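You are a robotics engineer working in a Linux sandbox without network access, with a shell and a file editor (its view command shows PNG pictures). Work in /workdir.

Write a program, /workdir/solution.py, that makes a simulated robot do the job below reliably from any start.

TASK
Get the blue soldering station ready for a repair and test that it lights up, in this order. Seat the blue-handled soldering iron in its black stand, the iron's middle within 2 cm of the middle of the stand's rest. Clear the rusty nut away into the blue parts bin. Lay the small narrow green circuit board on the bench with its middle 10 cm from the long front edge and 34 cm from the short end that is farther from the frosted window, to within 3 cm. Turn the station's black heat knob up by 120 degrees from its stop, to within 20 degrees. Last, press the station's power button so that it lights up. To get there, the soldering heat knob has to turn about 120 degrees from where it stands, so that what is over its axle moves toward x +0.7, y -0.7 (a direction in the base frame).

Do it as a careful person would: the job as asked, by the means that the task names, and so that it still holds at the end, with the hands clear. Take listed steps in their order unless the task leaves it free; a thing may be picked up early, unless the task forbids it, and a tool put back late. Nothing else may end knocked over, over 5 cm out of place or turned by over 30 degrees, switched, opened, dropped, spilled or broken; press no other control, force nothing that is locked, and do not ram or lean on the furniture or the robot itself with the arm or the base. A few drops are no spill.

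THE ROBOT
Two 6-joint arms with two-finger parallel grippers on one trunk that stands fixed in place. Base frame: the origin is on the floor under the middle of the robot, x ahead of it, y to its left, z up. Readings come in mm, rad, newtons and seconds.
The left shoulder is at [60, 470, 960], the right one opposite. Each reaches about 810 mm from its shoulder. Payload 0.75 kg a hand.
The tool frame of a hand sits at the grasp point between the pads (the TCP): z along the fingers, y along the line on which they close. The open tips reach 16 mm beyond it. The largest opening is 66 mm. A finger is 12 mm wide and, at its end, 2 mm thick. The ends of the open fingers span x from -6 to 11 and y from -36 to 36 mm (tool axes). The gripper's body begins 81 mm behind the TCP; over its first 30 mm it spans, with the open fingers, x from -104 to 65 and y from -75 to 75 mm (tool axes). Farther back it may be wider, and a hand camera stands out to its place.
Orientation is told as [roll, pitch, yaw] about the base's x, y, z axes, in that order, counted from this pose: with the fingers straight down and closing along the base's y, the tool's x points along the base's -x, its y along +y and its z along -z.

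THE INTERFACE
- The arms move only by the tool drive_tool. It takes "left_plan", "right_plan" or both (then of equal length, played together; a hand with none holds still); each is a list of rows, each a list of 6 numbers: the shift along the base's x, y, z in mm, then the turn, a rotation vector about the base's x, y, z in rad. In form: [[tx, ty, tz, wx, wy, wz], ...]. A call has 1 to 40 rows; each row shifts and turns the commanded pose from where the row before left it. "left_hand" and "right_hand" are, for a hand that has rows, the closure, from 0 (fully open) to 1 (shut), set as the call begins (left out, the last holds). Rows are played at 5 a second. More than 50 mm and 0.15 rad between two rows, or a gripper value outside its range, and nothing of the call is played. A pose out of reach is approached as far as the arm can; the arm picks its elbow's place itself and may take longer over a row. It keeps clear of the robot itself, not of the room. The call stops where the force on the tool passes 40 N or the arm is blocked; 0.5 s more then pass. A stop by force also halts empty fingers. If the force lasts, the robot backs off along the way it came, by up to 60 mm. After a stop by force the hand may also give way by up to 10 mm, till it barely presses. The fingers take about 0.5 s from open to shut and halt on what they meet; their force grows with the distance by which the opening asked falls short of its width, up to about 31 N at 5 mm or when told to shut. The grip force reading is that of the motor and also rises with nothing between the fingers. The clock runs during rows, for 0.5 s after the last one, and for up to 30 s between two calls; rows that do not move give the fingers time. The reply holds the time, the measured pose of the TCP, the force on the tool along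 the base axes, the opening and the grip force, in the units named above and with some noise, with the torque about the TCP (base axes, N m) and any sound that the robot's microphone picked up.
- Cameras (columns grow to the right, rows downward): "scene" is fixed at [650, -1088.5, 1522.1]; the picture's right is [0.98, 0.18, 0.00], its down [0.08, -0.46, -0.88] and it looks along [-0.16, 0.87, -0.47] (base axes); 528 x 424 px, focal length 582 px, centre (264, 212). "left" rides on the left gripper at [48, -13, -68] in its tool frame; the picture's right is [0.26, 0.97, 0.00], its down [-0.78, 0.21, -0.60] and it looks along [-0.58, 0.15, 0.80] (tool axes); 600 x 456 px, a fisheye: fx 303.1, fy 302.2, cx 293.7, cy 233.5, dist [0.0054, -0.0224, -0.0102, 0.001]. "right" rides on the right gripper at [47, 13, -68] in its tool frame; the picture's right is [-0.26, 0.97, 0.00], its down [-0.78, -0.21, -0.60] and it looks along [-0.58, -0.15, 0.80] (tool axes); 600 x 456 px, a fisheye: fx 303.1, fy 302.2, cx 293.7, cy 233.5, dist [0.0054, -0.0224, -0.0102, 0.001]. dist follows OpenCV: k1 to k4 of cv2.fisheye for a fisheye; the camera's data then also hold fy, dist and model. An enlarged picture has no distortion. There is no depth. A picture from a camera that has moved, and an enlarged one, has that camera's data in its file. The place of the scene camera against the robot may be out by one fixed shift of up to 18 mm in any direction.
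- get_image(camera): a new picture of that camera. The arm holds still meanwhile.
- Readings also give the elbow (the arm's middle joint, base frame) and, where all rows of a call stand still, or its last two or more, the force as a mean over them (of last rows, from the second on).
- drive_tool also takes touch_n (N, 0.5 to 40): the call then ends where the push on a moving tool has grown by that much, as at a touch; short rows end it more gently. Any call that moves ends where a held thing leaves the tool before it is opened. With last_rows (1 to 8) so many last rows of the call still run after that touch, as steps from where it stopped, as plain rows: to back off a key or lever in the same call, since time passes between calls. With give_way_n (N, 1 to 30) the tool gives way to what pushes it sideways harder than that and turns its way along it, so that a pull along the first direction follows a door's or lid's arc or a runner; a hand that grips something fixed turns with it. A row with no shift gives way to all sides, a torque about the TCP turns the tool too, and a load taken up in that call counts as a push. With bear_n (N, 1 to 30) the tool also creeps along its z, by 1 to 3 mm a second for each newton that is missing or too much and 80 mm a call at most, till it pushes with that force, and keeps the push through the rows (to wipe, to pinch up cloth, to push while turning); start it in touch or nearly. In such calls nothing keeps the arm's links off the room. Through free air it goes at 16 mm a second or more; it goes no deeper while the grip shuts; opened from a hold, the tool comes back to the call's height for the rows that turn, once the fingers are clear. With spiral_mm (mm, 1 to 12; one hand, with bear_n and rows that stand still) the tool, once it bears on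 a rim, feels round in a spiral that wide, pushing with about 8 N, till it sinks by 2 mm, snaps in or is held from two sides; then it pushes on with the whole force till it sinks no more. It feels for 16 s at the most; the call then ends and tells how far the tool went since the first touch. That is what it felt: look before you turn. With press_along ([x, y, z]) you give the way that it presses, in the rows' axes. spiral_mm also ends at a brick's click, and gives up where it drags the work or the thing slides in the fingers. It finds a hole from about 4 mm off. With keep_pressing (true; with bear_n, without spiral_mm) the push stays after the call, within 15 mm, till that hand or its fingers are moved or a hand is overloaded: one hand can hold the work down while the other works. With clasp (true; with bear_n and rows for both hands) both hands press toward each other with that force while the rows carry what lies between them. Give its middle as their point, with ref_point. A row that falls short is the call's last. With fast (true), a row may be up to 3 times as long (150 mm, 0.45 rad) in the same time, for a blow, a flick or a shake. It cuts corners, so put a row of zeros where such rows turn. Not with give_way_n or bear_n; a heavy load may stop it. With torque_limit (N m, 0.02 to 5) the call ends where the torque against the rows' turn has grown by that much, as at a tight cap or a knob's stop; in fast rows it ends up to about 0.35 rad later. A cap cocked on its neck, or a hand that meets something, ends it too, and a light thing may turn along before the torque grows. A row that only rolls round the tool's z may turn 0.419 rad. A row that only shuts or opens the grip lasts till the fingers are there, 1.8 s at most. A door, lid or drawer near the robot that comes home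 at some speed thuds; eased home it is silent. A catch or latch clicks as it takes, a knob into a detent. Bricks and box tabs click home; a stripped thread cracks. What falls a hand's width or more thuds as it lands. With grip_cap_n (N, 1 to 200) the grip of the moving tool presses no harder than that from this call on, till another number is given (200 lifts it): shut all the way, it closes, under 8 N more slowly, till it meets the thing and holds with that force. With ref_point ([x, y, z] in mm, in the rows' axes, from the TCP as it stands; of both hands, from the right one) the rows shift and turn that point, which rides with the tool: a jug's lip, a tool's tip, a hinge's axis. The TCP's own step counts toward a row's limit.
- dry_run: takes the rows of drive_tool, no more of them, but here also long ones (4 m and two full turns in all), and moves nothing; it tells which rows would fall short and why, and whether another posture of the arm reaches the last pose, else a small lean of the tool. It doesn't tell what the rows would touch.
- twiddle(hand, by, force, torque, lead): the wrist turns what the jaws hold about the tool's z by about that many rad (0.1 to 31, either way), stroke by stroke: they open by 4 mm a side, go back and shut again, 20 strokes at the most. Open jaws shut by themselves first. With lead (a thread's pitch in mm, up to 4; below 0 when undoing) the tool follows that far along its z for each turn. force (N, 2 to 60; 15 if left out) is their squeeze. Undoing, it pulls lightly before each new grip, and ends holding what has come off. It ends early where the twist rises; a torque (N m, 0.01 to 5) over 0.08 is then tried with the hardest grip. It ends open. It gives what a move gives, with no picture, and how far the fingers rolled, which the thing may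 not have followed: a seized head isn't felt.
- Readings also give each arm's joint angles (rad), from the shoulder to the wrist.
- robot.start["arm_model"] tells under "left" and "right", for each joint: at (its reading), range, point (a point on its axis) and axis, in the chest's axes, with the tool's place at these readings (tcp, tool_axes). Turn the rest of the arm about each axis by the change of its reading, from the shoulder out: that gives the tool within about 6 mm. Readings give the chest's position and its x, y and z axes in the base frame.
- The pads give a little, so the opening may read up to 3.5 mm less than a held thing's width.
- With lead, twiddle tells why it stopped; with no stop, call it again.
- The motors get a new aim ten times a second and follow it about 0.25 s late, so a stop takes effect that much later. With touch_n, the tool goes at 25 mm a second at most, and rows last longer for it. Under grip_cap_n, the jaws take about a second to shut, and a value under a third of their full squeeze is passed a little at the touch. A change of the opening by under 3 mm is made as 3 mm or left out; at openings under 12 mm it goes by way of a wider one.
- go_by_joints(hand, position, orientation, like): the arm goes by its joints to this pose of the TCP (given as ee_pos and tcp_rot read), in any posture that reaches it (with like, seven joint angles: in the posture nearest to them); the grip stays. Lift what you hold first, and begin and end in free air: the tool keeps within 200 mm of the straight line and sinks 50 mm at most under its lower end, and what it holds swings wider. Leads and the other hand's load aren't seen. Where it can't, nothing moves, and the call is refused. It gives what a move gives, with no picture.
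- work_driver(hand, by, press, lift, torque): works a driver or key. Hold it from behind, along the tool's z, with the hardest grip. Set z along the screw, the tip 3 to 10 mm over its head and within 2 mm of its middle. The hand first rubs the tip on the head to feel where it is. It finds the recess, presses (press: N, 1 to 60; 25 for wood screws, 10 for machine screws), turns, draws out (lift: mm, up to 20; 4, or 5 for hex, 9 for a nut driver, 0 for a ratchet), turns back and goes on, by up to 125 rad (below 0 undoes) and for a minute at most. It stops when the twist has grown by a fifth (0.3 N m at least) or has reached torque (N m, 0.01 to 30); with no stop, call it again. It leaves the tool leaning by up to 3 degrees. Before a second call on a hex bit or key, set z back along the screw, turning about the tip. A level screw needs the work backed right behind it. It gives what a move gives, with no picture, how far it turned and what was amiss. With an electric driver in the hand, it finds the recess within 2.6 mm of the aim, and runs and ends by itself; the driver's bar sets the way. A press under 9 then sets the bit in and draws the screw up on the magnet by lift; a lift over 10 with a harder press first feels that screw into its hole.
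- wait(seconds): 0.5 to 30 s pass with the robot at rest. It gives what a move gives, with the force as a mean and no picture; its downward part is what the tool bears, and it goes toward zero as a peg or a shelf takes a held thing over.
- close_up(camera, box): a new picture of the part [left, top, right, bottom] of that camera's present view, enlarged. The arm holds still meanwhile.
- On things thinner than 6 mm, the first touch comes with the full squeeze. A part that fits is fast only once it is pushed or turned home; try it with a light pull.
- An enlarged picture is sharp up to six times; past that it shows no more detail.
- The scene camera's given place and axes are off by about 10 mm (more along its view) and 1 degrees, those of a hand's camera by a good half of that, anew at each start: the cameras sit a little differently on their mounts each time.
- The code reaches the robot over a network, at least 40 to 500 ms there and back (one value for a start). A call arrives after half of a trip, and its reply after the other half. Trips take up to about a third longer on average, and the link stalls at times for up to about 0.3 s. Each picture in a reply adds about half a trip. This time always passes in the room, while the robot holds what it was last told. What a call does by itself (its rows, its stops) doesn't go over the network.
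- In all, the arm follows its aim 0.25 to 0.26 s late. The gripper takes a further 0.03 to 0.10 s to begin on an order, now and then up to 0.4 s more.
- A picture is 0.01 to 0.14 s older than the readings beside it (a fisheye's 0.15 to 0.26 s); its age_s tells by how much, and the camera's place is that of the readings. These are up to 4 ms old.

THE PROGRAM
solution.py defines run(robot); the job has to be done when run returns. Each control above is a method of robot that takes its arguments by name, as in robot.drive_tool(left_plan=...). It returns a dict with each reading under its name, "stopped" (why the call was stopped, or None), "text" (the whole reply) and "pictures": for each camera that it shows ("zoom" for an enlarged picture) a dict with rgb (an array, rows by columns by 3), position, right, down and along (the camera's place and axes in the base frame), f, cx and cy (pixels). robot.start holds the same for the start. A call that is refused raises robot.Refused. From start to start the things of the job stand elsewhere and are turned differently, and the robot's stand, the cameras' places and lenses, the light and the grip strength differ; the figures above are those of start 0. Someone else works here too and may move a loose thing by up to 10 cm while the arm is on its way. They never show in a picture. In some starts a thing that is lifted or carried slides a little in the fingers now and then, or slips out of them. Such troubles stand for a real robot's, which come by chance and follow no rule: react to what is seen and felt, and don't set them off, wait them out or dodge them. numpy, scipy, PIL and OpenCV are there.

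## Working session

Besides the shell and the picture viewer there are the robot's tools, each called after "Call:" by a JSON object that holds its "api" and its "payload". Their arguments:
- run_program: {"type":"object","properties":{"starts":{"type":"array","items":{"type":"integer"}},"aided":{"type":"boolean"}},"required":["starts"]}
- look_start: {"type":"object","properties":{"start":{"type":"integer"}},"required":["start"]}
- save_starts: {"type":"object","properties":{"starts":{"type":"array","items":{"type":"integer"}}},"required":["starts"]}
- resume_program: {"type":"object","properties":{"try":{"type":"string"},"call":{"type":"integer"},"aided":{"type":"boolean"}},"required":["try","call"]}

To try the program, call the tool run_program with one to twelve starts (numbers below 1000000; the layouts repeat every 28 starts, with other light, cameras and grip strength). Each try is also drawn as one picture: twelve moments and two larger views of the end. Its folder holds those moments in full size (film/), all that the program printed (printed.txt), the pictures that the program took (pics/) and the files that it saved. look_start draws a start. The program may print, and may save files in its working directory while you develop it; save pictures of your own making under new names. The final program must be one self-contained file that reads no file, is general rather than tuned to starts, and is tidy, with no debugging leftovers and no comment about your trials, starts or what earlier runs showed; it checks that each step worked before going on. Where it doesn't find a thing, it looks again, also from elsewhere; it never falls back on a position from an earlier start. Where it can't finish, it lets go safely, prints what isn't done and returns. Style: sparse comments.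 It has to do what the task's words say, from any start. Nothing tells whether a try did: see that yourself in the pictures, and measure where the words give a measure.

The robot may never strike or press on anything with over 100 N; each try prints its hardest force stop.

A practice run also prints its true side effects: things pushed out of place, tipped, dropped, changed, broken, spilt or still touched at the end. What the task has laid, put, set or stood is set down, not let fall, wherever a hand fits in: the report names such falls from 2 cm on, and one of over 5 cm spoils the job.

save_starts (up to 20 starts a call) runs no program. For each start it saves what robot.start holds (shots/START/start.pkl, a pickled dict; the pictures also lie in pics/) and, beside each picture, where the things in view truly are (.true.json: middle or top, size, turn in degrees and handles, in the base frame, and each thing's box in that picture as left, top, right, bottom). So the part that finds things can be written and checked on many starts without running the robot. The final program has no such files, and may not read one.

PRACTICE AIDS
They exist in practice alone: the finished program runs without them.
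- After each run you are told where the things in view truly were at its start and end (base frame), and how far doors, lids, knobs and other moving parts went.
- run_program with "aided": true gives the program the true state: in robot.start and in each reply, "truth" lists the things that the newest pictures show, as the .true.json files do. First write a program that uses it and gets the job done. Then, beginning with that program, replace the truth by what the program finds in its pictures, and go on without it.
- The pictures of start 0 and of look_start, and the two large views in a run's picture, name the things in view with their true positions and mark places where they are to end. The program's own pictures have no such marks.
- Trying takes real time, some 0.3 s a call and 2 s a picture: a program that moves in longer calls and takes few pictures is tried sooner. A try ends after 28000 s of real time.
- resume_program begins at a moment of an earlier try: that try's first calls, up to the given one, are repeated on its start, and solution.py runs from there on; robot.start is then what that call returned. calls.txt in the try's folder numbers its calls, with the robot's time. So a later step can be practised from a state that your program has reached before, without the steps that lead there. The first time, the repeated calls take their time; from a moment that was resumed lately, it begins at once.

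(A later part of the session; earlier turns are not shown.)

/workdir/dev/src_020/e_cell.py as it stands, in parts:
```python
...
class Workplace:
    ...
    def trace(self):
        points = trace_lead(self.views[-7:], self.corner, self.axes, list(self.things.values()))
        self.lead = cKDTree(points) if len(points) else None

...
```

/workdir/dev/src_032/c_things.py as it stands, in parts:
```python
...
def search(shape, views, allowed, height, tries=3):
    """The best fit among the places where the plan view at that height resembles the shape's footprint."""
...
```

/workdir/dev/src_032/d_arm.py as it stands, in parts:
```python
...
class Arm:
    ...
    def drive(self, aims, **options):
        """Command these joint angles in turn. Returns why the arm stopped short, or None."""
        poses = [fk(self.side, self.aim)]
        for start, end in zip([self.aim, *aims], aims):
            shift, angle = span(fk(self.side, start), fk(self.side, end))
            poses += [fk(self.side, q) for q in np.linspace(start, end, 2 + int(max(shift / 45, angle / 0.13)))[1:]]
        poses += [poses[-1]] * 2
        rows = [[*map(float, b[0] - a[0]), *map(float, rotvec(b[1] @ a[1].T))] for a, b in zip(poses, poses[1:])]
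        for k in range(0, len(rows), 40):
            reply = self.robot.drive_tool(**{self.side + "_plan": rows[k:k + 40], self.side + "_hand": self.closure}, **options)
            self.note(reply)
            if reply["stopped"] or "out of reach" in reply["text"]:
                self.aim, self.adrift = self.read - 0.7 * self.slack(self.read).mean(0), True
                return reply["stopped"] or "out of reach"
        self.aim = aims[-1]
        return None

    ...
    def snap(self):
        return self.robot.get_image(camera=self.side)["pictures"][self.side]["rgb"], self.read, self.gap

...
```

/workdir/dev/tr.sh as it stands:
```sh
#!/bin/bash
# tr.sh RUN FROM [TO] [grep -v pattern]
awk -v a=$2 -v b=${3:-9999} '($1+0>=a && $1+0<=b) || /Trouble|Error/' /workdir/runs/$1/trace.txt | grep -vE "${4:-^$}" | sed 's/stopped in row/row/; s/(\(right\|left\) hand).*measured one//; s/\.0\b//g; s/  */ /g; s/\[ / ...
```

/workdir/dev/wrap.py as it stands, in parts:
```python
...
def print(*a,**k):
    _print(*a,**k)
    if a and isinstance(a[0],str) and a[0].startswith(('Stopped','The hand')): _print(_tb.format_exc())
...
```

Call:
{"api": "run_program", "payload": {"starts": [2032,1136,1164,1192,1112,1113,1114,1115,1116,1117,1118,1119], "aided": true}}

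```text
start 2032: the program ran to its end; ended at 605 s after 239 calls; force stops 0; side effects: none; picture: runs/035_start2032/film.png
truly, at the start (base frame, mm): soldering iron middle [530.0, -343.0, 911.0], turned -45.0 degrees; iron stand top [400.0, -141.0, 931.0], turned 139.0 degrees; rusty nut middle [457.0, -61.0, 906.0], turned 38.0 degrees; salvage bin middle [566.0, 113.0, 962.0], turned 135.0 degrees; green circuit board middle [383.0, -57.0, 903.0], turned 45.0 degrees; soldering heat knob middle [635.0, -109.0, 926.0], turned to 0.0 degrees (shut 0.0, open 240.0); soldering station power button middle [597.0, -62.0, 926.0], slid to -0.0 (shut 0.0, open 2.0); soldering iron stand middle [380.0, -164.0, 924.0], turned 139.0 degrees; soldering iron lead middle [445.0, -162.0, 904.0]
truly, at the end (base frame, mm): soldering iron middle [394.0, -151.0, 936.0], turned -129.0 degrees; iron stand top [398.0, -144.0, 931.0], turned 139.0 degrees; rusty nut middle [599.0, 83.0, 910.0], turned 71.0 degrees; salvage bin middle [564.0, 111.0, 963.0], turned 135.0 degrees; green circuit board middle [539.0, -257.0, 903.0], turned 45.0 degrees; soldering heat knob middle [636.0, -110.0, 926.0], turned to 120.6 degrees (shut 0.0, open 240.0); soldering station power button middle [597.0, -64.0, 926.0], slid to -0.0 (shut 0.0, open 2.0); soldering iron stand middle [378.0, -167.0, 924.0], turned 139.0 degrees; soldering iron lead middle [454.0, -65.0, 925.0]
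truly, parts that move: soldering heat knob turns from 0 (shut) to 240 (open) degrees: 0 at the start, 0 to 120.6 on the way, 120.6 at the end; soldering station power button slides from 0 (shut) to 2 (open) mm: -0 at the start, -0 to 1 on the way, -0 at the end; left test bench drawer slides from 0 (shut) to 415 (open) mm: 0 at the start, 0 to 0 on the way, 0 at the end

start 1136: the program ran to its end; ended at 668 s after 252 calls; force stops 0; side effects: none; picture: runs/035_start1136/film.png
truly, at the start (base frame, mm): soldering iron middle [530.0, -343.0, 911.0], turned -45.0 degrees; iron stand top [400.0, -141.0, 931.0], turned 139.0 degrees; rusty nut middle [457.0, -61.0, 906.0], turned 38.0 degrees; salvage bin middle [566.0, 113.0, 962.0], turned 135.0 degrees; green circuit board middle [383.0, -57.0, 903.0], turned 45.0 degrees; soldering heat knob middle [635.0, -109.0, 926.0], turned to 0.0 degrees (shut 0.0, open 240.0); soldering station power button middle [597.0, -62.0, 926.0], slid to -0.0 (shut 0.0, open 2.0); soldering iron stand middle [380.0, -164.0, 924.0], turned 139.0 degrees; soldering iron lead middle [445.0, -162.0, 904.0]
truly, at the end (base frame, mm): soldering iron middle [394.0, -151.0, 936.0], turned -129.0 degrees; iron stand top [398.0, -145.0, 931.0], turned 139.0 degrees; rusty nut middle [603.0, 78.0, 910.0], turned 97.0 degrees; salvage bin middle [566.0, 113.0, 963.0], turned 135.0 degrees; green circuit board middle [539.0, -258.0, 903.0], turned 45.0 degrees; soldering heat knob middle [635.0, -109.0, 926.0], turned to 120.0 degrees (shut 0.0, open 240.0); soldering station power button middle [597.0, -62.0, 926.0], slid to -0.0 (shut 0.0, open 2.0); soldering iron stand middle [378.0, -168.0, 924.0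], turned 139.0 degrees; soldering iron lead middle [453.0, -66.0, 926.0]
truly, parts that move: soldering heat knob turns from 0 (shut) to 240 (open) degrees: 0 at the start, 0 to 120 on the way, 120 at the end; soldering station power button slides from 0 (shut) to 2 (open) mm: -0 at the start, -0 to 1.2 on the way, -0 at the end; left test bench drawer slides from 0 (shut) to 415 (open) mm: 0 at the start, 0 to 0 on the way, 0 at the end

start 1164: the program ran to its end; ended at 554 s after 239 calls; force stops 0; side effects: none; picture: runs/035_start1164/film.png
truly, at the start (base frame, mm): soldering iron middle [531.0, -343.0, 911.0], turned -45.0 degrees; iron stand top [400.0, -141.0, 931.0], turned 139.0 degrees; rusty nut middle [457.0, -61.0, 906.0], turned 38.0 degrees; salvage bin middle [566.0, 113.0, 962.0], turned 135.0 degrees; green circuit board middle [383.0, -57.0, 903.0], turned 45.0 degrees; soldering heat knob middle [635.0, -108.0, 926.0], turned to 0.0 degrees (shut 0.0, open 240.0); soldering station power button middle [597.0, -62.0, 926.0], slid to -0.0 (shut 0.0, open 2.0); soldering iron stand middle [380.0, -164.0, 924.0], turned 139.0 degrees; soldering iron lead middle [445.0, -161.0, 904.0]
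truly, at the end (base frame, mm): soldering iron middle [394.0, -151.0, 936.0], turned -130.0 degrees; iron stand top [398.0, -145.0, 931.0], turned 139.0 degrees; rusty nut middle [606.0, 83.0, 910.0], turned -74.0 degrees; salvage bin middle [566.0, 113.0, 963.0], turned 135.0 degrees; green circuit board middle [537.0, -260.0, 903.0], turned 46.0 degrees; soldering heat knob middle [635.0, -109.0, 926.0], turned to 120.8 degrees (shut 0.0, open 240.0); soldering station power button middle [596.0, -63.0, 926.0], slid to -0.0 (shut 0.0, open 2.0); soldering iron stand middle [378.0, -167.0, 924.0], turned 139.0 degrees; soldering iron lead middle [454.0, -66.0, 925.0]
truly, parts that move: soldering heat knob turns from 0 (shut) to 240 (open) degrees: 0 at the start, 0 to 120.8 on the way, 120.8 at the end; soldering station power button slides from 0 (shut) to 2 (open) mm: -0 at the start, -0 to 0.9 on the way, -0 at the end; left test bench drawer slides from 0 (shut) to 415 (open) mm: 0 at the start, 0 to 0 on the way, 0 at the end

start 1192: the program ran to its end; ended at 565 s after 248 calls; force stops 0; side effects: none; picture: runs/035_start1192/film.png
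truly, at the start (base frame, mm): soldering iron middle [531.0, -343.0, 911.0], turned -45.0 degrees; iron stand top [400.0, -141.0, 931.0], turned 139.0 degrees; rusty nut middle [457.0, -61.0, 906.0], turned 38.0 degrees; salvage bin middle [566.0, 113.0, 962.0], turned 135.0 degrees; green circuit board middle [383.0, -57.0, 903.0], turned 45.0 degrees; soldering heat knob middle [635.0, -108.0, 926.0], turned to 0.0 degrees (shut 0.0, open 240.0); soldering station power button middle [597.0, -62.0, 926.0], slid to -0.0 (shut 0.0, open 2.0); soldering iron stand middle [380.0, -164.0, 924.0], turned 139.0 degrees; soldering iron lead middle [445.0, -161.0, 904.0]
truly, at the end (base frame, mm): soldering iron middle [392.0, -151.0, 936.0], turned -129.0 degrees; iron stand top [397.0, -145.0, 931.0], turned 139.0 degrees; rusty nut middle [606.0, 80.0, 910.0], turned -81.0 degrees; salvage bin middle [566.0, 113.0, 963.0], turned 135.0 degrees; green circuit board middle [538.0, -258.0, 903.0], turned 45.0 degrees; soldering heat knob middle [640.0, -109.0, 926.0], turned to 122.3 degrees (shut 0.0, open 240.0); soldering station power button middle [600.0, -64.0, 926.0], slid to -0.0 (shut 0.0, open 2.0); soldering iron stand middle [377.0, -168.0, 924.0], turned 139.0 degrees; soldering iron lead middle [454.0, -66.0, 925.0]
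truly, parts that move: soldering heat knob turns from 0 (shut) to 240 (open) degrees: 0 at the start, 0 to 122.3 on the way, 122.3 at the end; soldering station power button slides from 0 (shut) to 2 (open) mm: -0 at the start, -0 to 0.8 on the way, -0 at the end; left test bench drawer slides from 0 (shut) to 415 (open) mm: 0 at the start, 0 to 0 on the way, 0 at the end

start 1112: the program ran to its end; ended at 622 s after 283 calls; force stops 0; side effects: none; picture: runs/035_start1112/film.png
truly, at the start (base frame, mm): soldering iron middle [509.0, -286.0, 911.0], turned -45.0 degrees; iron stand top [452.0, -35.0, 931.0], turned 135.0 degrees; rusty nut middle [429.0, 44.0, 906.0], turned -124.0 degrees; salvage bin middle [566.0, 113.0, 962.0], turned 135.0 degrees; green circuit board middle [285.0, -60.0, 903.0], turned 45.0 degrees; soldering heat knob middle [635.0, -109.0, 926.0], turned to 0.0 degrees (shut 0.0, open 240.0); soldering station power button middle [597.0, -62.0, 926.0], slid to -0.0 (shut 0.0, open 2.0); soldering iron lead middle [473.0, -146.0, 908.0]; soldering iron stand middle [431.0, -57.0, 924.0], turned 135.0 degrees
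truly, at the end (base frame, mm): soldering iron middle [459.0, -67.0, 938.0], turned -150.0 degrees; iron stand top [465.0, -62.0, 931.0], turned 118.0 degrees; rusty nut middle [609.0, 84.0, 910.0], turned -16.0 degrees; salvage bin middle [564.0, 116.0, 962.0], turned 134.0 degrees; green circuit board middle [538.0, -256.0, 903.0], turned 45.0 degrees; soldering heat knob middle [646.0, -107.0, 926.0], turned to 116.1 degrees (shut 0.0, open 240.0); soldering station power button middle [606.0, -62.0, 926.0], slid to -0.0 (shut 0.0, open 2.0); soldering iron stand middle [438.0, -76.0, 924.0], turned 118.0 degrees; soldering iron lead middle [509.0, -68.0, 945.0]
truly, parts that move: soldering heat knob turns from 0 (shut) to 240 (open) degrees: 0 at the start, 0 to 116.1 on the way, 116.1 at the end; soldering station power button slides from 0 (shut) to 2 (open) mm: -0 at the start, -0 to 0.9 on the way, -0 at the end; left test bench drawer slides from 0 (shut) to 415 (open) mm: 0 at the start, 0 to 0 on the way, 0 at the end

start 1113: the program ran to its end; ended at 564 s after 258 calls; force stops 1, the hardest at 40 N; side effects: none; picture: runs/035_start1113/film.png
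truly, at the start (base frame, mm): soldering iron middle [693.0, -233.0, 911.0], turned -45.0 degrees; iron stand top [480.0, -96.0, 931.0], turned 112.0 degrees; rusty nut middle [379.0, -4.0, 906.0], turned 140.0 degrees; salvage bin middle [566.0, 113.0, 962.0], turned 135.0 degrees; green circuit board middle [326.0, -97.0, 903.0], turned 45.0 degrees; soldering heat knob middle [635.0, -109.0, 926.0], turned to 0.0 degrees (shut 0.0, open 240.0); soldering station power button middle [597.0, -62.0, 926.0], slid to -0.0 (shut 0.0, open 2.0); soldering iron stand middle [453.0, -108.0, 924.0], turned 112.0 degrees; soldering iron lead middle [506.0, -94.0, 911.0]
truly, at the end (base frame, mm): soldering iron middle [477.0, -124.0, 938.0], turned 5.0 degrees; iron stand top [464.0, -123.0, 931.0], turned 92.0 degrees; rusty nut middle [600.0, 84.0, 910.0], turned 162.0 degrees; salvage bin middle [566.0, 113.0, 963.0], turned 135.0 degrees; green circuit board middle [538.0, -259.0, 903.0], turned 45.0 degrees; soldering heat knob middle [637.0, -108.0, 926.0], turned to 118.2 degrees (shut 0.0, open 240.0); soldering station power button middle [598.0, -61.0, 926.0], slid to -0.0 (shut 0.0, open 2.0); soldering iron lead middle [432.0, -122.0, 921.0]; soldering iron stand middle [434.0, -124.0, 924.0], turned 92.0 degrees
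truly, parts that move: soldering heat knob turns from 0 (shut) to 240 (open) degrees: 0 at the start, 0 to 118.2 on the way, 118.2 at the end; soldering station power button slides from 0 (shut) to 2 (open) mm: -0 at the start, -0 to 1.5 on the way, -0 at the end; left test bench drawer slides from 0 (shut) to 415 (open) mm: 0 at the start, 0 to 0 on the way, 0 at the end

start 1114: the program ran to its end; ended at 548 s after 225 calls; force stops 0; side effects: none; picture: runs/035_start1114/film.png
truly, at the start (base frame, mm): soldering iron middle [570.0, -350.0, 911.0], turned -45.0 degrees; iron stand top [434.0, -191.0, 931.0], turned 94.0 degrees; rusty nut middle [373.0, -74.0, 906.0], turned -35.0 degrees; salvage bin middle [537.0, 54.0, 962.0], turned 143.0 degrees; green circuit board middle [287.0, -158.0, 903.0], turned 45.0 degrees; soldering heat knob middle [635.0, -179.0, 926.0], turned to 0.0 degrees (shut 0.0, open 240.0); soldering station power button middle [597.0, -133.0, 926.0], slid to -0.0 (shut 0.0, open 2.0); soldering iron stand middle [404.0, -193.0, 924.0], turned 94.0 degrees; soldering iron lead middle [487.0, -129.0, 960.0]
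truly, at the end (base frame, mm): soldering iron middle [447.0, -188.0, 937.0], turned 6.0 degrees; iron stand top [435.0, -190.0, 931.0], turned 94.0 degrees; rusty nut middle [577.0, 23.0, 910.0], turned -37.0 degrees; salvage bin middle [537.0, 54.0, 963.0], turned 143.0 degrees; green circuit board middle [536.0, -327.0, 903.0], turned 45.0 degrees; soldering heat knob middle [634.0, -179.0, 926.0], turned to 116.2 degrees (shut 0.0, open 240.0); soldering station power button middle [596.0, -132.0, 926.0], slid to -0.0 (shut 0.0, open 2.0); soldering iron stand middle [405.0, -192.0, 924.0], turned 94.0 degrees; soldering iron lead middle [447.0, -150.0, 937.0]
truly, parts that move: soldering heat knob turns from 0 (shut) to 240 (open) degrees: 0 at the start, 0 to 116.2 on the way, 116.2 at the end; soldering station power button slides from 0 (shut) to 2 (open) mm: -0 at the start, -0 to 1.1 on the way, -0 at the end; left test bench drawer slides from 0 (shut) to 415 (open) mm: 0 at the start, 0 to 0 on the way, 0 at the end

start 1115: the program ran to its end; ended at 551 s after 247 calls; force stops 0; side effects: none; picture: runs/035_start1115/film.png
truly, at the start (base frame, mm): soldering iron middle [524.0, -340.0, 911.0], turned -45.0 degrees; iron stand top [378.0, -207.0, 931.0], turned 60.0 degrees; rusty nut middle [374.0, -80.0, 906.0], turned -136.0 degrees; salvage bin middle [495.0, 102.0, 962.0], turned 136.0 degrees; green circuit board middle [418.0, -86.0, 903.0], turned 45.0 degrees; soldering heat knob middle [600.0, -144.0, 926.0], turned to 0.0 degrees (shut 0.0, open 240.0); soldering station power button middle [562.0, -98.0, 926.0], slid to -0.0 (shut 0.0, open 2.0); soldering iron stand middle [352.0, -192.0, 924.0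], turned 60.0 degrees; soldering iron lead middle [461.0, -139.0, 907.0]
truly, at the end (base frame, mm): soldering iron middle [391.0, -211.0, 938.0], turned -27.0 degrees; iron stand top [380.0, -206.0, 931.0], turned 60.0 degrees; rusty nut middle [528.0, 76.0, 910.0], turned -134.0 degrees; salvage bin middle [495.0, 102.0, 963.0], turned 136.0 degrees; green circuit board middle [501.0, -292.0, 903.0], turned 76.0 degrees; soldering heat knob middle [600.0, -144.0, 926.0], turned to 115.5 degrees (shut 0.0, open 240.0); soldering station power button middle [562.0, -98.0, 926.0], slid to -0.0 (shut 0.0, open 2.0); soldering iron stand middle [354.0, -191.0, 924.0], turned 60.0 degrees; soldering iron lead middle [387.0, -97.0, 909.0]
truly, parts that move: soldering heat knob turns from 0 (shut) to 240 (open) degrees: 0 at the start, 0 to 115.5 on the way, 115.5 at the end; soldering station power button slides from 0 (shut) to 2 (open) mm: -0 at the start, -0 to 1.2 on the way, -0 at the end; left test bench drawer slides from 0 (shut) to 415 (open) mm: 0 at the start, 0 to 0 on the way, 0 at the end

start 1116: the program ran to its end; ended at 591 s after 220 calls; force stops 0; side effects: none; picture: runs/035_start1116/film.png
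truly, at the start (base frame, mm): soldering iron middle [558.0, -200.0, 911.0], turned -44.0 degrees; iron stand top [338.0, -164.0, 931.0], turned -126.0 degrees; rusty nut middle [423.0, -30.0, 906.0], turned -12.0 degrees; salvage bin middle [566.0, 113.0, 962.0], turned 135.0 degrees; green circuit board middle [285.0, -55.0, 903.0], turned 45.0 degrees; soldering heat knob middle [635.0, -109.0, 926.0], turned to 0.0 degrees (shut 0.0, open 240.0); soldering station power button middle [597.0, -62.0, 926.0], slid to -0.0 (shut 0.0, open 2.0); soldering iron stand middle [363.0, -182.0, 924.0], turned -126.0 degrees; soldering iron lead middle [485.0, -17.0, 956.0]
truly, at the end (base frame, mm): soldering iron middle [349.0, -171.0, 941.0], turned -37.0 degrees; iron stand top [344.0, -166.0, 931.0], turned -126.0 degrees; rusty nut middle [595.0, 85.0, 910.0], turned -73.0 degrees; salvage bin middle [566.0, 113.0, 963.0], turned 135.0 degrees; green circuit board middle [536.0, -256.0, 903.0], turned 45.0 degrees; soldering heat knob middle [636.0, -109.0, 926.0], turned to 117.9 degrees (shut 0.0, open 240.0); soldering station power button middle [597.0, -62.0, 926.0], slid to -0.0 (shut 0.0, open 2.0); soldering iron stand middle [368.0, -184.0, 924.0], turned -126.0 degrees
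truly, parts that move: soldering heat knob turns from 0 (shut) to 240 (open) degrees: 0 at the start, 0 to 117.9 on the way, 117.9 at the end; soldering station power button slides from 0 (shut) to 2 (open) mm: -0 at the start, -0 to 0.9 on the way, -0 at the end; left test bench drawer slides from 0 (shut) to 415 (open) mm: 0 at the start, 0 to 0 on the way, 0 at the end

start 1117: the program ran to its end; ended at 450 s after 192 calls; force stops 0; side effects: none; picture: runs/035_start1117/film.png
truly, at the start (base frame, mm): soldering iron middle [526.0, -350.0, 911.0], turned -45.0 degrees; iron stand top [402.0, -152.0, 931.0], turned -51.0 degrees; rusty nut middle [421.0, 15.0, 906.0], turned -59.0 degrees; salvage bin middle [564.0, 146.0, 962.0], turned 130.0 degrees; green circuit board middle [352.0, 28.0, 903.0], turned 45.0 degrees; test bench top top [983.0, -389.0, 900.0], turned -45.0 degrees; soldering heat knob middle [635.0, -109.0, 926.0], turned to 0.0 degrees (shut 0.0, open 240.0); soldering station power button middle [597.0, -62.0, 926.0], slid to -0.0 (shut 0.0, open 2.0); soldering iron stand middle [426.0, -133.0, 924.0], turned -51.0 degrees; soldering iron lead middle [471.0, -134.0, 903.0]
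truly, at the end (base frame, mm): soldering iron middle [393.0, -161.0, 936.0], turned -139.0 degrees; iron stand top [402.0, -152.0, 931.0], turned -51.0 degrees; rusty nut middle [592.0, 117.0, 910.0], turned -80.0 degrees; salvage bin middle [563.0, 146.0, 963.0], turned 130.0 degrees; green circuit board middle [538.0, -259.0, 903.0], turned 45.0 degrees; soldering heat knob middle [635.0, -109.0, 926.0], turned to 122.1 degrees (shut 0.0, open 240.0); soldering station power button middle [596.0, -62.0, 926.0], slid to -0.0 (shut 0.0, open 2.0); soldering iron stand middle [426.0, -133.0, 924.0], turned -51.0 degrees
truly, parts that move: soldering heat knob turns from 0 (shut) to 240 (open) degrees: 0 at the start, 0 to 122.1 on the way, 122.1 at the end; soldering station power button slides from 0 (shut) to 2 (open) mm: -0 at the start, -0 to 1.5 on the way, -0 at the end; left test bench drawer slides from 0 (shut) to 415 (open) mm: 0 at the start, 0 to 0 on the way, 0 at the end

start 1118: the program ran to its end; ended at 665 s after 238 calls; force stops 0; side effects: none; picture: runs/035_start1118/film.png
truly, at the start (base frame, mm): soldering iron middle [572.0, -284.0, 911.0], turned -43.0 degrees; iron stand top [449.0, -166.0, 931.0], turned -45.0 degrees; rusty nut middle [457.0, -40.0, 906.0], turned -91.0 degrees; salvage bin middle [572.0, 73.0, 962.0], turned -41.0 degrees; green circuit board middle [399.0, -101.0, 903.0], turned 45.0 degrees; soldering heat knob middle [671.0, -144.0, 926.0], turned to 0.0 degrees (shut 0.0, open 240.0); soldering station power button middle [632.0, -98.0, 926.0], slid to -0.0 (shut 0.0, open 2.0); soldering iron stand middle [470.0, -145.0, 924.0], turned -45.0 degrees; soldering iron lead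 middle [506.0, -77.0, 955.0]
truly, at the end (base frame, mm): soldering iron middle [441.0, -176.0, 936.0], turned -133.0 degrees; iron stand top [449.0, -166.0, 931.0], turned -45.0 degrees; rusty nut middle [606.0, 41.0, 914.0], turned 49.0 degrees; salvage bin middle [572.0, 73.0, 963.0], turned -41.0 degrees; green circuit board middle [572.0, -289.0, 903.0], turned 45.0 degrees; soldering heat knob middle [669.0, -144.0, 926.0], turned to 115.3 degrees (shut 0.0, open 240.0); soldering station power button middle [631.0, -97.0, 926.0], slid to -0.0 (shut 0.0, open 2.0); soldering iron stand middle [470.0, -145.0, 924.0], turned -45.0 degrees
truly, parts that move: soldering heat knob turns from 0 (shut) to 240 (open) degrees: 0 at the start, 0 to 115.3 on the way, 115.3 at the end; soldering station power button slides from 0 (shut) to 2 (open) mm: -0 at the start, -0 to 0.8 on the way, -0 at the end; left test bench drawer slides from 0 (shut) to 415 (open) mm: 0 at the start, 0 to 0 on the way, 0 at the end

start 1119: the program ran to its end; ended at 591 s after 252 calls; force stops 0; side effects: none; picture: runs/035_start1119/film.png
truly, at the start (base frame, mm): soldering iron middle [571.0, -389.0, 911.0], turned -45.0 degrees; iron stand top [388.0, -169.0, 931.0], turned 153.0 degrees; rusty nut middle [460.0, -55.0, 906.0], turned -32.0 degrees; salvage bin middle [566.0, 42.0, 962.0], turned 135.0 degrees; green circuit board middle [310.0, -121.0, 903.0], turned 45.0 degrees; soldering heat knob middle [635.0, -179.0, 926.0], turned to 0.0 degrees (shut 0.0, open 240.0); soldering station power button middle [597.0, -133.0, 926.0], slid to -0.0 (shut 0.0, open 2.0); soldering iron stand middle [374.0, -196.0, 924.0], turned 153.0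 degrees; soldering iron lead middle [492.0, -231.0, 908.0]
truly, at the end (base frame, mm): soldering iron middle [383.0, -172.0, 936.0], turned -115.0 degrees; iron stand top [386.0, -165.0, 931.0], turned 155.0 degrees; rusty nut middle [596.0, 13.0, 910.0], turned -17.0 degrees; salvage bin middle [566.0, 42.0, 963.0], turned 135.0 degrees; green circuit board middle [538.0, -327.0, 903.0], turned 45.0 degrees; soldering heat knob middle [635.0, -180.0, 926.0], turned to 116.1 degrees (shut 0.0, open 240.0); soldering station power button middle [597.0, -133.0, 926.0], slid to -0.0 (shut 0.0, open 2.0); soldering iron stand middle [373.0, -192.0, 924.0], turned 155.0 degrees; soldering iron lead middle [448.0, -125.0, 943.0]
truly, parts that move: soldering heat knob turns from 0 (shut) to 240 (open) degrees: 0 at the start, 0 to 116.1 on the way, 116.1 at the end; soldering station power button slides from 0 (shut) to 2 (open) mm: -0 at the start, -0 to 1.5 on the way, -0 at the end
```

```bash
cd /workdir; for s in 2032 1136 1164 1192; do echo "=== $s"; awk '/##### uncover_board/,/##### bin_nut/' runs/035_start$s/trace.txt | grep -v TRUTH | grep -E "board|gap|snared|#####|STOP" | grep -v "move right.*gap 6[56]" | cut -c1-190 | head -24; done
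```

```text
=== 2032
116 ##### uncover_board
116 ##### bin_nut
=== 1136
118 ##### uncover_board
118 ##### bin_nut
=== 1164
115 ##### uncover_board
115 ##### bin_nut
=== 1192
120 ##### uncover_board
120 ##### bin_nut
```

```bash
cd /workdir; for d in runs/029_* runs/031_* runs/032_* runs/035_*; do n=$(awk '/##### uncover_board/,/##### bin_nut/' $d/trace.txt | grep -c "move_aside"); b=$(grep -c "##### move_aside circuit" $d/trace.txt); s=${d##*start}; echo -n "$((s%28)):$b/$n "; done | tr ' ' '\n' | sort -n | tr '\n' ' '
```

```text
0:1/0 1:1/0 2:1/0 4:0/0 5:0/0 5:0/0 5:0/0 8:1/0 9:1/0 9:1/0 10:0/0 11:1/0 12:0/0 12:0/0 13:1/0 13:1/0 14:0/0 14:1/0 15:1/0 15:1/0 16:1/0 16:1/0 16:1/0 16:1/0 16:1/0 16:1/0 17:1/1 17:1/1 18:1/0 18:1/0 19:1/0 19:1/0 19:1/0 20:0/0 20:1/0 21:1/0 21:1/0 22:1/0 22:1/0 23:1/0 24:1/0 24:1/0 25:0/0 25:0/0 26:0/0 26:0/0 27:1/0 27:1/0 
```

```bash
cd /workdir; for s in 2032 1136; do echo "=== $s"; awk '/##### make_room/,/##### seat_iron/' runs/035_start$s/trace.txt | grep -v TRUTH | grep -E "board|gap [0-9]* ->|snared|#####|STOP|nut_way" | cut -c1-190 | head -40; done; sed -n 24,76p runs/034_start2032/calls.txt | tr '\n' ';' | sed 's/drive_tool/D/g; s/get_image/I/g'; grep -E "board_way" runs/035_start{1164,1192}/trace.txt | head
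```

```text
=== 2032
19 ##### make_room
19 ##### scan
33 find circuit board True [ 89.7 133.2   3.5] yaw 90 q 0.88 seen 1.00 moved [0. 0. 0.]
33 ##### move_aside circuit board
33 board_way cost 4.4 gap 37 z [ 0.   1.2 -9.9] x [-0.1 -9.9 -1.2]
34   gap 37 -> 37.0 0.0
36 find circuit board True [ 89.7 133.2   3.5] yaw 90 q 0.91 seen 1.00 moved [0. 0. 0.]
39   gap 0 -> 18.8 30.5
39 ##### stow
39 snared False near 71 gate 0.0
40 ##### set_down
46   gap 36 -> 35.5 0.2
47 ##### review
47 ##### scan
60 find circuit board True [260.2 160.6   3.5] yaw 90 q 0.88 seen 1.00 moved [-0.5  0.  -0.9]
60 ##### move_aside nut
60 nut_way cost 7.4 gap 46 z [ 5.2  1.1 -8.5] x [-8.3 -1.7 -5.3]
60 nut_way cost 3.6 gap 46 z [-1.3  0.4 -9.9] x [-9.4  3.1  1.4]
60 nut_way cost 3.6 gap 46 z [-1.3  0.4 -9.9] x [-9.4  3.1  1.4]
61   gap 46 -> 46.0 0.1
66   gap 0 -> 22.0 31.7
66 ##### stow
66 snared False near 15 gate 0.0
67 ##### set_down
72   gap 36 -> 35.7 0.1
73 ##### review
73 ##### scan
86 find circuit board True [260.7 160.1   3.5] yaw 89 q 0.88 seen 1.00 moved [ 0.5 -0.5  0. ]
86 ##### seat_iron
=== 1136
19 ##### make_room
19 ##### scan
33 find circuit board True [ 89.3 133.3   3.5] yaw 89 q 0.88 seen 1.00 moved [0.5 0.  0. ]
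33 ##### move_aside circuit board
33 board_way cost 4.7 gap 37 z [ 0.   1.2 -9.9] x [-0.1 -9.9 -1.2]
34   gap 37 -> 37.1 0.0
36 find circuit board True [ 89.3 133.3   3.5] yaw 89 q 0.90 seen 1.00 moved [0. 0. 0.]
39   gap 0 -> 18.7 33.1
39 ##### stow
39 snared False near 72 gate 0.0
40 ##### set_down
48   gap 36 -> 35.9 0.1
49 ##### review
49 ##### scan
62 find circuit board True [285.6 186.3   3.5] yaw 89 q 0.87 seen 1.00 moved [ 0.5  1.  -0.5]
62 ##### move_aside nut
62 nut_way cost 7.9 gap 46 z [ 5.3  0.6 -8.5] x [-8.4 -0.9 -5.3]
62 nut_way cost 3.7 gap 39 z [ 1.1  0.8 -9.9] x [-8.  -5.9 -1.4]
62 nut_way cost 3.7 gap 39 z [ 1.1  0.8 -9.9] x [-8.  -5.9 -1.4]
63   gap 39 -> 39.0 0.0
68   gap 0 -> 19.9 33.3
68 ##### stow
68 snared False near 15 gate 0.0
69 ##### set_down
74   gap 36 -> 35.9 0.1
75 ##### review
75 ##### scan
88 find circuit board True [285.6 185.8   3.5] yaw 89 q 0.87 seen 1.00 moved [-0.  -0.5  0. ]
88 ##### seat_iron
24 57.3 s D;25 57.6 s I;26 61.2 s D;27 61.5 s I;28 65.2 s D;29 65.5 s I;30 71.6 s D;31 71.9 s I;32 76.0 s D;33 76.3 s I;34 84.5 s D;35 88.3 s D;36 88.6 s I;37 90.9 s D;38 93.0 s D;39 95.0 s D;40 97.4 s D;41 99.7 s D;42 101.5 s D;43 107.5 s D;44 108.0 s I;45 112.2 s D;46 112.5 s I;47 116.1 s D;48 116.4 s I;49 120.1 s D;50 120.4 s I;51 126.5 s D;52 126.8 s I;53 130.8 s D;54 131.1 s I;55 137.9 s D;56 143.1 s D;57 143.4 s I;58 145.8 s D;59 147.2 s D;60 149.2 s D;61 151.2 s D;62 153.6 s D;63 157.4 s D;64 157.8 s I;65 159.8 s D;66 162.0 s D;67 163.8 s D;68 166.2 s D;69 168.2 s D;70 176.1 s D;71 176.4 s I;72 180.4 s D;73 180.7 s I;74 184.3 s D;75 184.6 s I;76 188.2 s D;runs/035_start1164/trace.txt:33 board_way cost 4.1 gap 37 z [-0.   1.2 -9.9] x [ 0.  -9.9 -1.2]
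runs/035_start1164/trace.txt:151 board_way cost 1.4 gap 44 z [ 0.   2.4 -9.7] x [-0.1 -9.7 -2.4]
runs/035_start1192/trace.txt:33 board_way cost 4.3 gap 37 z [ 0.   1.2 -9.9] x [-0.1 -9.9 -1.2]
runs/035_start1192/trace.txt:36 board_way cost 11.2 gap 31 z [-0.2  3.6 -9.3] x [ 0.4 -9.3 -3.6]
runs/035_start1192/trace.txt:160 board_way cost 1.4 gap 44 z [-0.   2.4 -9.7] x [ 0.1 -9.7 -2.4]
```

```bash
cd /workdir; cat > dev/grips.py <<'E'
import glob,re,sys,collections
n=collections.Counter()
for d in sorted(glob.glob('/workdir/runs/0[23][0-9]_*')):
    try: L=open(d+'/trace.txt').read().split('\n')
    except OSError: continue
    if int(d.split('/')[-1][:3])<21: continue
    last=None
    for i,l in enumerate(L):
        m=re.search(r' (board|nut|iron|drag|stand|stroke|press)_way cost ([\d.]+)',l)
        if m: last=m[1],float(m[2])
        m=re.search(r'gap 0 -> ([\d.-]+)',l)
        if m and last:
            g=float(m[1]); n[last[0]]+=1
            if last[0]=='board' and not 16<g<22: print(d.split('/')[-1],l[:30],last)
            if last[0] in('board','nut','iron') and g>8:
                for k in L[i+1:]:
                    if re.search(r'  gap [\d.]+ ->',k): break
                    mm=re.search(r'move .* gap ([\d.-]+)',k)
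                    if mm and float(mm[1])<5: print('   SLIP',d.split('/')[-1],last[0],k[:70]); break
print(n)
E
python3 dev/grips.py
```

```text
   SLIP 021_start18 nut 103   move left 48 calls 1 at [436. 105. 973.] err [-230.   -47.9 -102
   SLIP 022_start2 board 40   move right 35 calls 1 at [ 357. -107.  981.] err [-248.7  241.6  
   SLIP 022_start8 iron 66   move right 29 calls 1 at [ 580. -238. 1008.] err [ 109.9 -190.   
   SLIP 023_start5 nut 74   move left 5 calls 2 at [419.  42. 915.] err [-1.2  1.5 -2.9] F [1
   SLIP 024_start33 iron 40   move right 34 calls 1 at [ 532. -238.  990.] err [ 129.8 -131.1  
   SLIP 024_start33 iron 62   move right 34 calls 1 at [ 551. -227.  988.] err [ 149.8 -118.3  
   SLIP 024_start61 iron 40   move right 35 calls 1 at [ 535. -239.  971.] err [ 132.6 -130.9  
   SLIP 024_start61 nut 142   move left 47 calls 7 at [ 602.   98. 1079.] err [0.  2.1 1.1] F 
   SLIP 024_start65 board 163   move right 17 calls 1 at [ 562. -275.  948.] err [-0.9 -3.4  0.9
   SLIP 025_start64 iron 69   move right 29 calls 1 at [ 592. -283. 1003.] err [ 121.2 -234.6  
   SLIP 025_start64 iron 90   move right 30 calls 1 at [ 610. -286.  995.] err [ 141.3 -238.2  
   SLIP 025_start76 iron 62   move right 45 calls 1 at [ 503. -162.  954.] err [  36.9 -103.5  
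   SLIP 025_start76 iron 83   move right 38 calls 1 at [ 517. -156.  934.] err [ 51.8 -97.8 -54
   SLIP 026_start62 iron 67   move right 28 calls 1 at [ 655. -180.  948.] err [304.4 -34.3 -45
   SLIP 026_start62 iron 91   move right 28 calls 1 at [ 643. -172.  953.] err [286.  -31.3 -43
   SLIP 026_start72 nut 127   move left 6 calls 1 at [374.   6. 959.] err [-0.8  0.6 -0.6] F [
   SLIP 027_start118 nut 101   move left 6 calls 1 at [356.  -4. 962.] err [1.4 0.5 0.9] F [ 2.
   SLIP 027_start83 iron 92   move right 24 calls 1 at [ 494. -251.  958.] err [102.  -84.7 -29
   SLIP 028_start119 iron 67   move right 23 calls 1 at [ 476. -299. 1014.] err [158.7 -97.3  21
   SLIP 029_start128 iron 92   move right 28 calls 1 at [ 522. -337.  965.] err [ 122.4 -199.8  
   SLIP 029_start139 nut 69   move right 6 calls 1 at [443. -72. 960.] err [-0.8  0.4  2. ] F [
   SLIP 029_start139 nut 124   move left 6 calls 1 at [407. -52. 950.] err [ 0.3 -0.2  1. ] F [
   SLIP 031_start1023 iron 68   move right 25 calls 1 at [ 502. -383.  979.] err [ 108.  -201.2  
   SLIP 032_start1103 iron 91   move right 31 calls 1 at [ 571. -150.  982.] err [ 64.6 -99.7 -11
   SLIP 035_start1112 nut 99   move left 6 calls 1 at [395.  30. 946.] err [ 2.   0.5 -5.9] F [-
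   SLIP 035_start1118 iron 40   move right 33 calls 1 at [ 565. -279. 1002.] err [ 116.6 -113.5  
Counter({'stroke': 368, 'board': 247, 'nut': 218, 'iron': 188, 'press': 138, 'stand': 25, 'drag': 10})
```

```bash
cd /workdir; cat dev/blind.py; ls -t dev/*.py | head -20; cat dev/sets.py; ls dev/sets | tr '\n' ' '; cat dev/t.sh; cat dev/ed.py
```

```text
"""blind.py RUN LOGGED_RUN last gap-overrides : rebuilds the right camera's views of an unlogged run"""
exec(open('/workdir/dev/sets.py').read())
import json
def rebuild(run,logged,last,gaps={}):
    st=pickle.load(open(f'/workdir/runs/{logged}/log.pkl','rb'))[0][2]
    st['pictures']['right']['rgb']=np.zeros((456,600,3))
    class Rb: start=st
    W=Workplace.__new__(Workplace); arm=W.right=Arm(Rb,'right'); cp,cR=arm.camera.p.copy(),arm.camera.R.copy()
    W.things,W.home,W.lead,W.loose={},None,None,[BIN,STAND,IRON,NUT,BOARD]
    shots={}
    for f in sorted(glob.glob(f'/workdir/runs/{run}/pics/*_right.json'))[1:]:
        k=int(f[-14:-11]); j=json.load(open(f))
        if k>last: break
        A=Rotation.from_matrix(np.c_[j['right'],j['down'],j['along']]).as_matrix(); R=A@cR.T
        shots[k]=(cv2.imread(f[:-4]+'png')[...,::-1].copy(),ik('right',np.array(j['position'])-R@cp,R),gaps.get(k,66))
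    ks=sorted(shots); first=[shots[k] for k in ks[:5]]
    arm.calibrate(first); V=[arm.view(s) for s in first]; n=5
    station=search(STATION,V[:1],lambda X:True,95)
    align(V,np.kron(np.ones((n,n)),offset_doubt('right',first[-1][1],0.05,3))+np.eye(6*n)*0.004**2,(25,8,4))
    station=fit(station,V); W.corner,W.axes=find_bench(V,station); W.things[STATION]=station; W.grain=merge_grain(V)
    arm.offset,arm.doubt,arm.checked_at=V[-1].offset,np.eye(6)*0.003**2,first[-1][1]
    for s in W.loose: W.find(s,V)
    views=dict(zip(ks,V))
    return W,arm,shots,views
if __name__=='__main__':
    W,arm,shots,views=rebuild('030_start1013','031_start1013',240,{166:44,192:44,216:44,240:44})
    scans=[(103,115),(152,163),(177,188),(202,213),(226,237)]
    out={}
    for a,b in scans:
        V=[]
        for k in sorted(shots):
            if a<=k<=b:
                v=arm.view(shots[k]); ok=W.locate(arm,v); V.append(v)
        if a==103:
            del W.things[IRON]; W.home=None
            st=W.things[STAND]; 
            for sgn in (1,-1):
                lying=st.R@rz(np.pi*(sgn<0))
                if (lying[:,0]@W.axes[:,1])<0: W.things[IRON]=Thing(IRON,st.p+lying@[10,0,5],lying@ry(0.1))
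            W.home=st
        if a>=152: W.things.pop(NUT,None); W.loose=[s for s in W.loose if s is not NUT]
        print([W.find(s,V) for s in W.loose])
        T=list(W.things.values()); X=trace_lead(V,W.corner,W.axes,T)
        bd=W.things[BOARD]; print(a,len(V),'board',(bd.p-W.corner)@W.axes,bd.shape is BOARD,'near',distance_to(bd,X*[1,1,0]+bd.p[2]*UP).min())
        B=(X-W.corner)@W.axes; print(B[np.linalg.norm((X-bd.p)[:,:2],axis=1)<70].round()[::3].tolist())
        out[a]=(V,X,T)
    pickle.dump({a:([(v.image,v.q,v.gap,v.offset) for v in V],[(t.p,t.R,[k for k,s in globals().items() if s is t.shape and k.isupper()][0]) for t in T]) for a,(V,X,T) in out.items()}|{'W':(W.corner,W.axes,dict(vars(arm.camera)))},open('/tmp/b1013.pkl','wb'))
    V,X,T=out[152]; ims=[]
    for v in V:
        line,blocked=lead_marks(v,T); im=np.ascontiguousarray(v.image[...,::-1]).copy()
        im[line*200<1.0]=(0,0,255)
        for p in v.pixel(X[::2]): cv2.circle(im,tuple(map(int,p)),1,(0,255,255),-1)
        ims.append(im)
    mont.mont(ims,3,'/workdir/dev/a.png',0.9)
dev/grips.py
dev/lastpic.py
dev/ends.py
dev/final_033.py
dev/p22.py
dev/p21.py
dev/p20.py
dev/blind.py
dev/final_030.py
dev/p19.py
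dev/p18.py
dev/p17.py
dev/p16.py
dev/p15.py
dev/knobmove.py
dev/p14.py
dev/p13.py
dev/p12.py
dev/p11.py
dev/plan.py
import sys,glob,pickle,os,copy; sys.path.insert(0,'/workdir/dev')
import numpy as np,cv2,mont
exec(''.join(open(f).read() for f in sorted(glob.glob('/workdir/src/*.py'))))
exec('def overlay'+open('/workdir/dev/prep.py').read().split('def overlay')[1])
np.set_printoptions(precision=1,suppress=True,linewidth=200)
class Set:
    def __init__(s,run):
        s.run=run; s.D=pickle.load(open(f'/workdir/dev/sets/{run}.pkl','rb')); s.corner,s.axes=s.D['corner'],s.D['axes']; s.cams={}
        for side,d in s.D['cams'].items():
            c=Camera.__new__(Camera); vars(c).update(d); s.cams[side]=c
        s.keys=sorted(s.D['views'])
    def view(s,k):
        d=s.D['views'][k]; return View(d['side'],s.cams[d['side']],d['image'],d['q'],d['gap'],d['offset'])
    def things(s,k): return {globals()[n]:Thing(globals()[n],p,R) for n,(p,R) in s.D['views'][k]['things'].items()}
    def truth(s,k,name):
        return next((t for t in s.D['views'][k]['truth'] or [] if t['name']==name),None)
def sets(*pats):
    for p in pats or ['*']:
        for f in sorted(glob.glob(f'/workdir/dev/sets/{p}.pkl')): yield Set(os.path.basename(f)[:-4])
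013_start11.pkl 013_start26.pkl 013_start4.pkl 014_start0.pkl 014_start11.pkl 014_start4.pkl 017_start0.pkl 017_start10.pkl 017_start11.pkl 017_start15.pkl 017_start17.pkl 017_start2.pkl 017_start20.pkl 017_start21.pkl 017_start27.pkl 017_start3.pkl 017_start8.pkl 018_start16.pkl 018_start24.pkl 018_start6.pkl 019_start1.pkl 019_start13.pkl 019_start23.pkl 019_start25.pkl 019_start26.pkl 019_start4.pkl 019_start5.pkl 019_start9.pkl 020_start11.pkl 020_start13.pkl 020_start16.pkl 020_start17.pkl 020_start18.pkl 020_start21.pkl 020_start23.pkl 020_start26.pkl 020_start4.pkl 020_start5.pkl 020_start6.pkl 020_start9.pkl 021_start11.pkl 021_start13.pkl 021_start16.pkl 021_start17.pkl 021_start18.pkl 021_start21.pkl 021_start23.pkl 021_start24.pkl 021_start4.pkl 021_start5.pkl 021_start6.pkl 021_start9.pkl 022_start12.pkl 022_start17.pkl 022_start3.pkl 023_start21.pkl 023_start22.pkl 023_start24.pkl 023_start5.pkl 023_start9.pkl 024_start33.pkl 024_start37.pkl 024_start61.pkl 024_start65.pkl 024_start9.pkl 025_start87.pkl 026_start62.pkl 026_start68.pkl 026_start72.pkl 027_start115.pkl 028_start130.pkl #!/bin/bash
# t.sh RUN FROM TO [exclude]: trace with repeated TRUTH lines left out and only changed things shown
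/workdir/dev/tr.sh $1 $2 $3 "${4:-move|locate|gap }" | python3 -c "
import sys,re
last={}
for l in sys.stdin:
    if ' TRUTH ' in l:
        o=[]
        for n,v in re.findall(r'(iron|stand|nut|board) (\[[^\]]*\] *-?\d*)',l):
            if last.get(n)!=v: o.append(n+' '+v)
            last[n]=v
        if o: print(l.split()[0],'T',*o)
    else: print(l.rstrip().replace('array','').replace('True','T'))
"
def sub(f,a,b,n=1):
    f='/workdir/src/'+f if '/' not in f else f
    s=open(f).read(); assert s.count(a)>=1,(f,a); open(f,'w').write(s.replace(a,b,n))
def between(f,a,b,new):
    f='/workdir/src/'+f if '/' not in f else f
    s=open(f).read(); i=s.index(a); j=s.index(b,i+1) if b else len(s); open(f,'w').write(s[:i]+new+s[j:])
```

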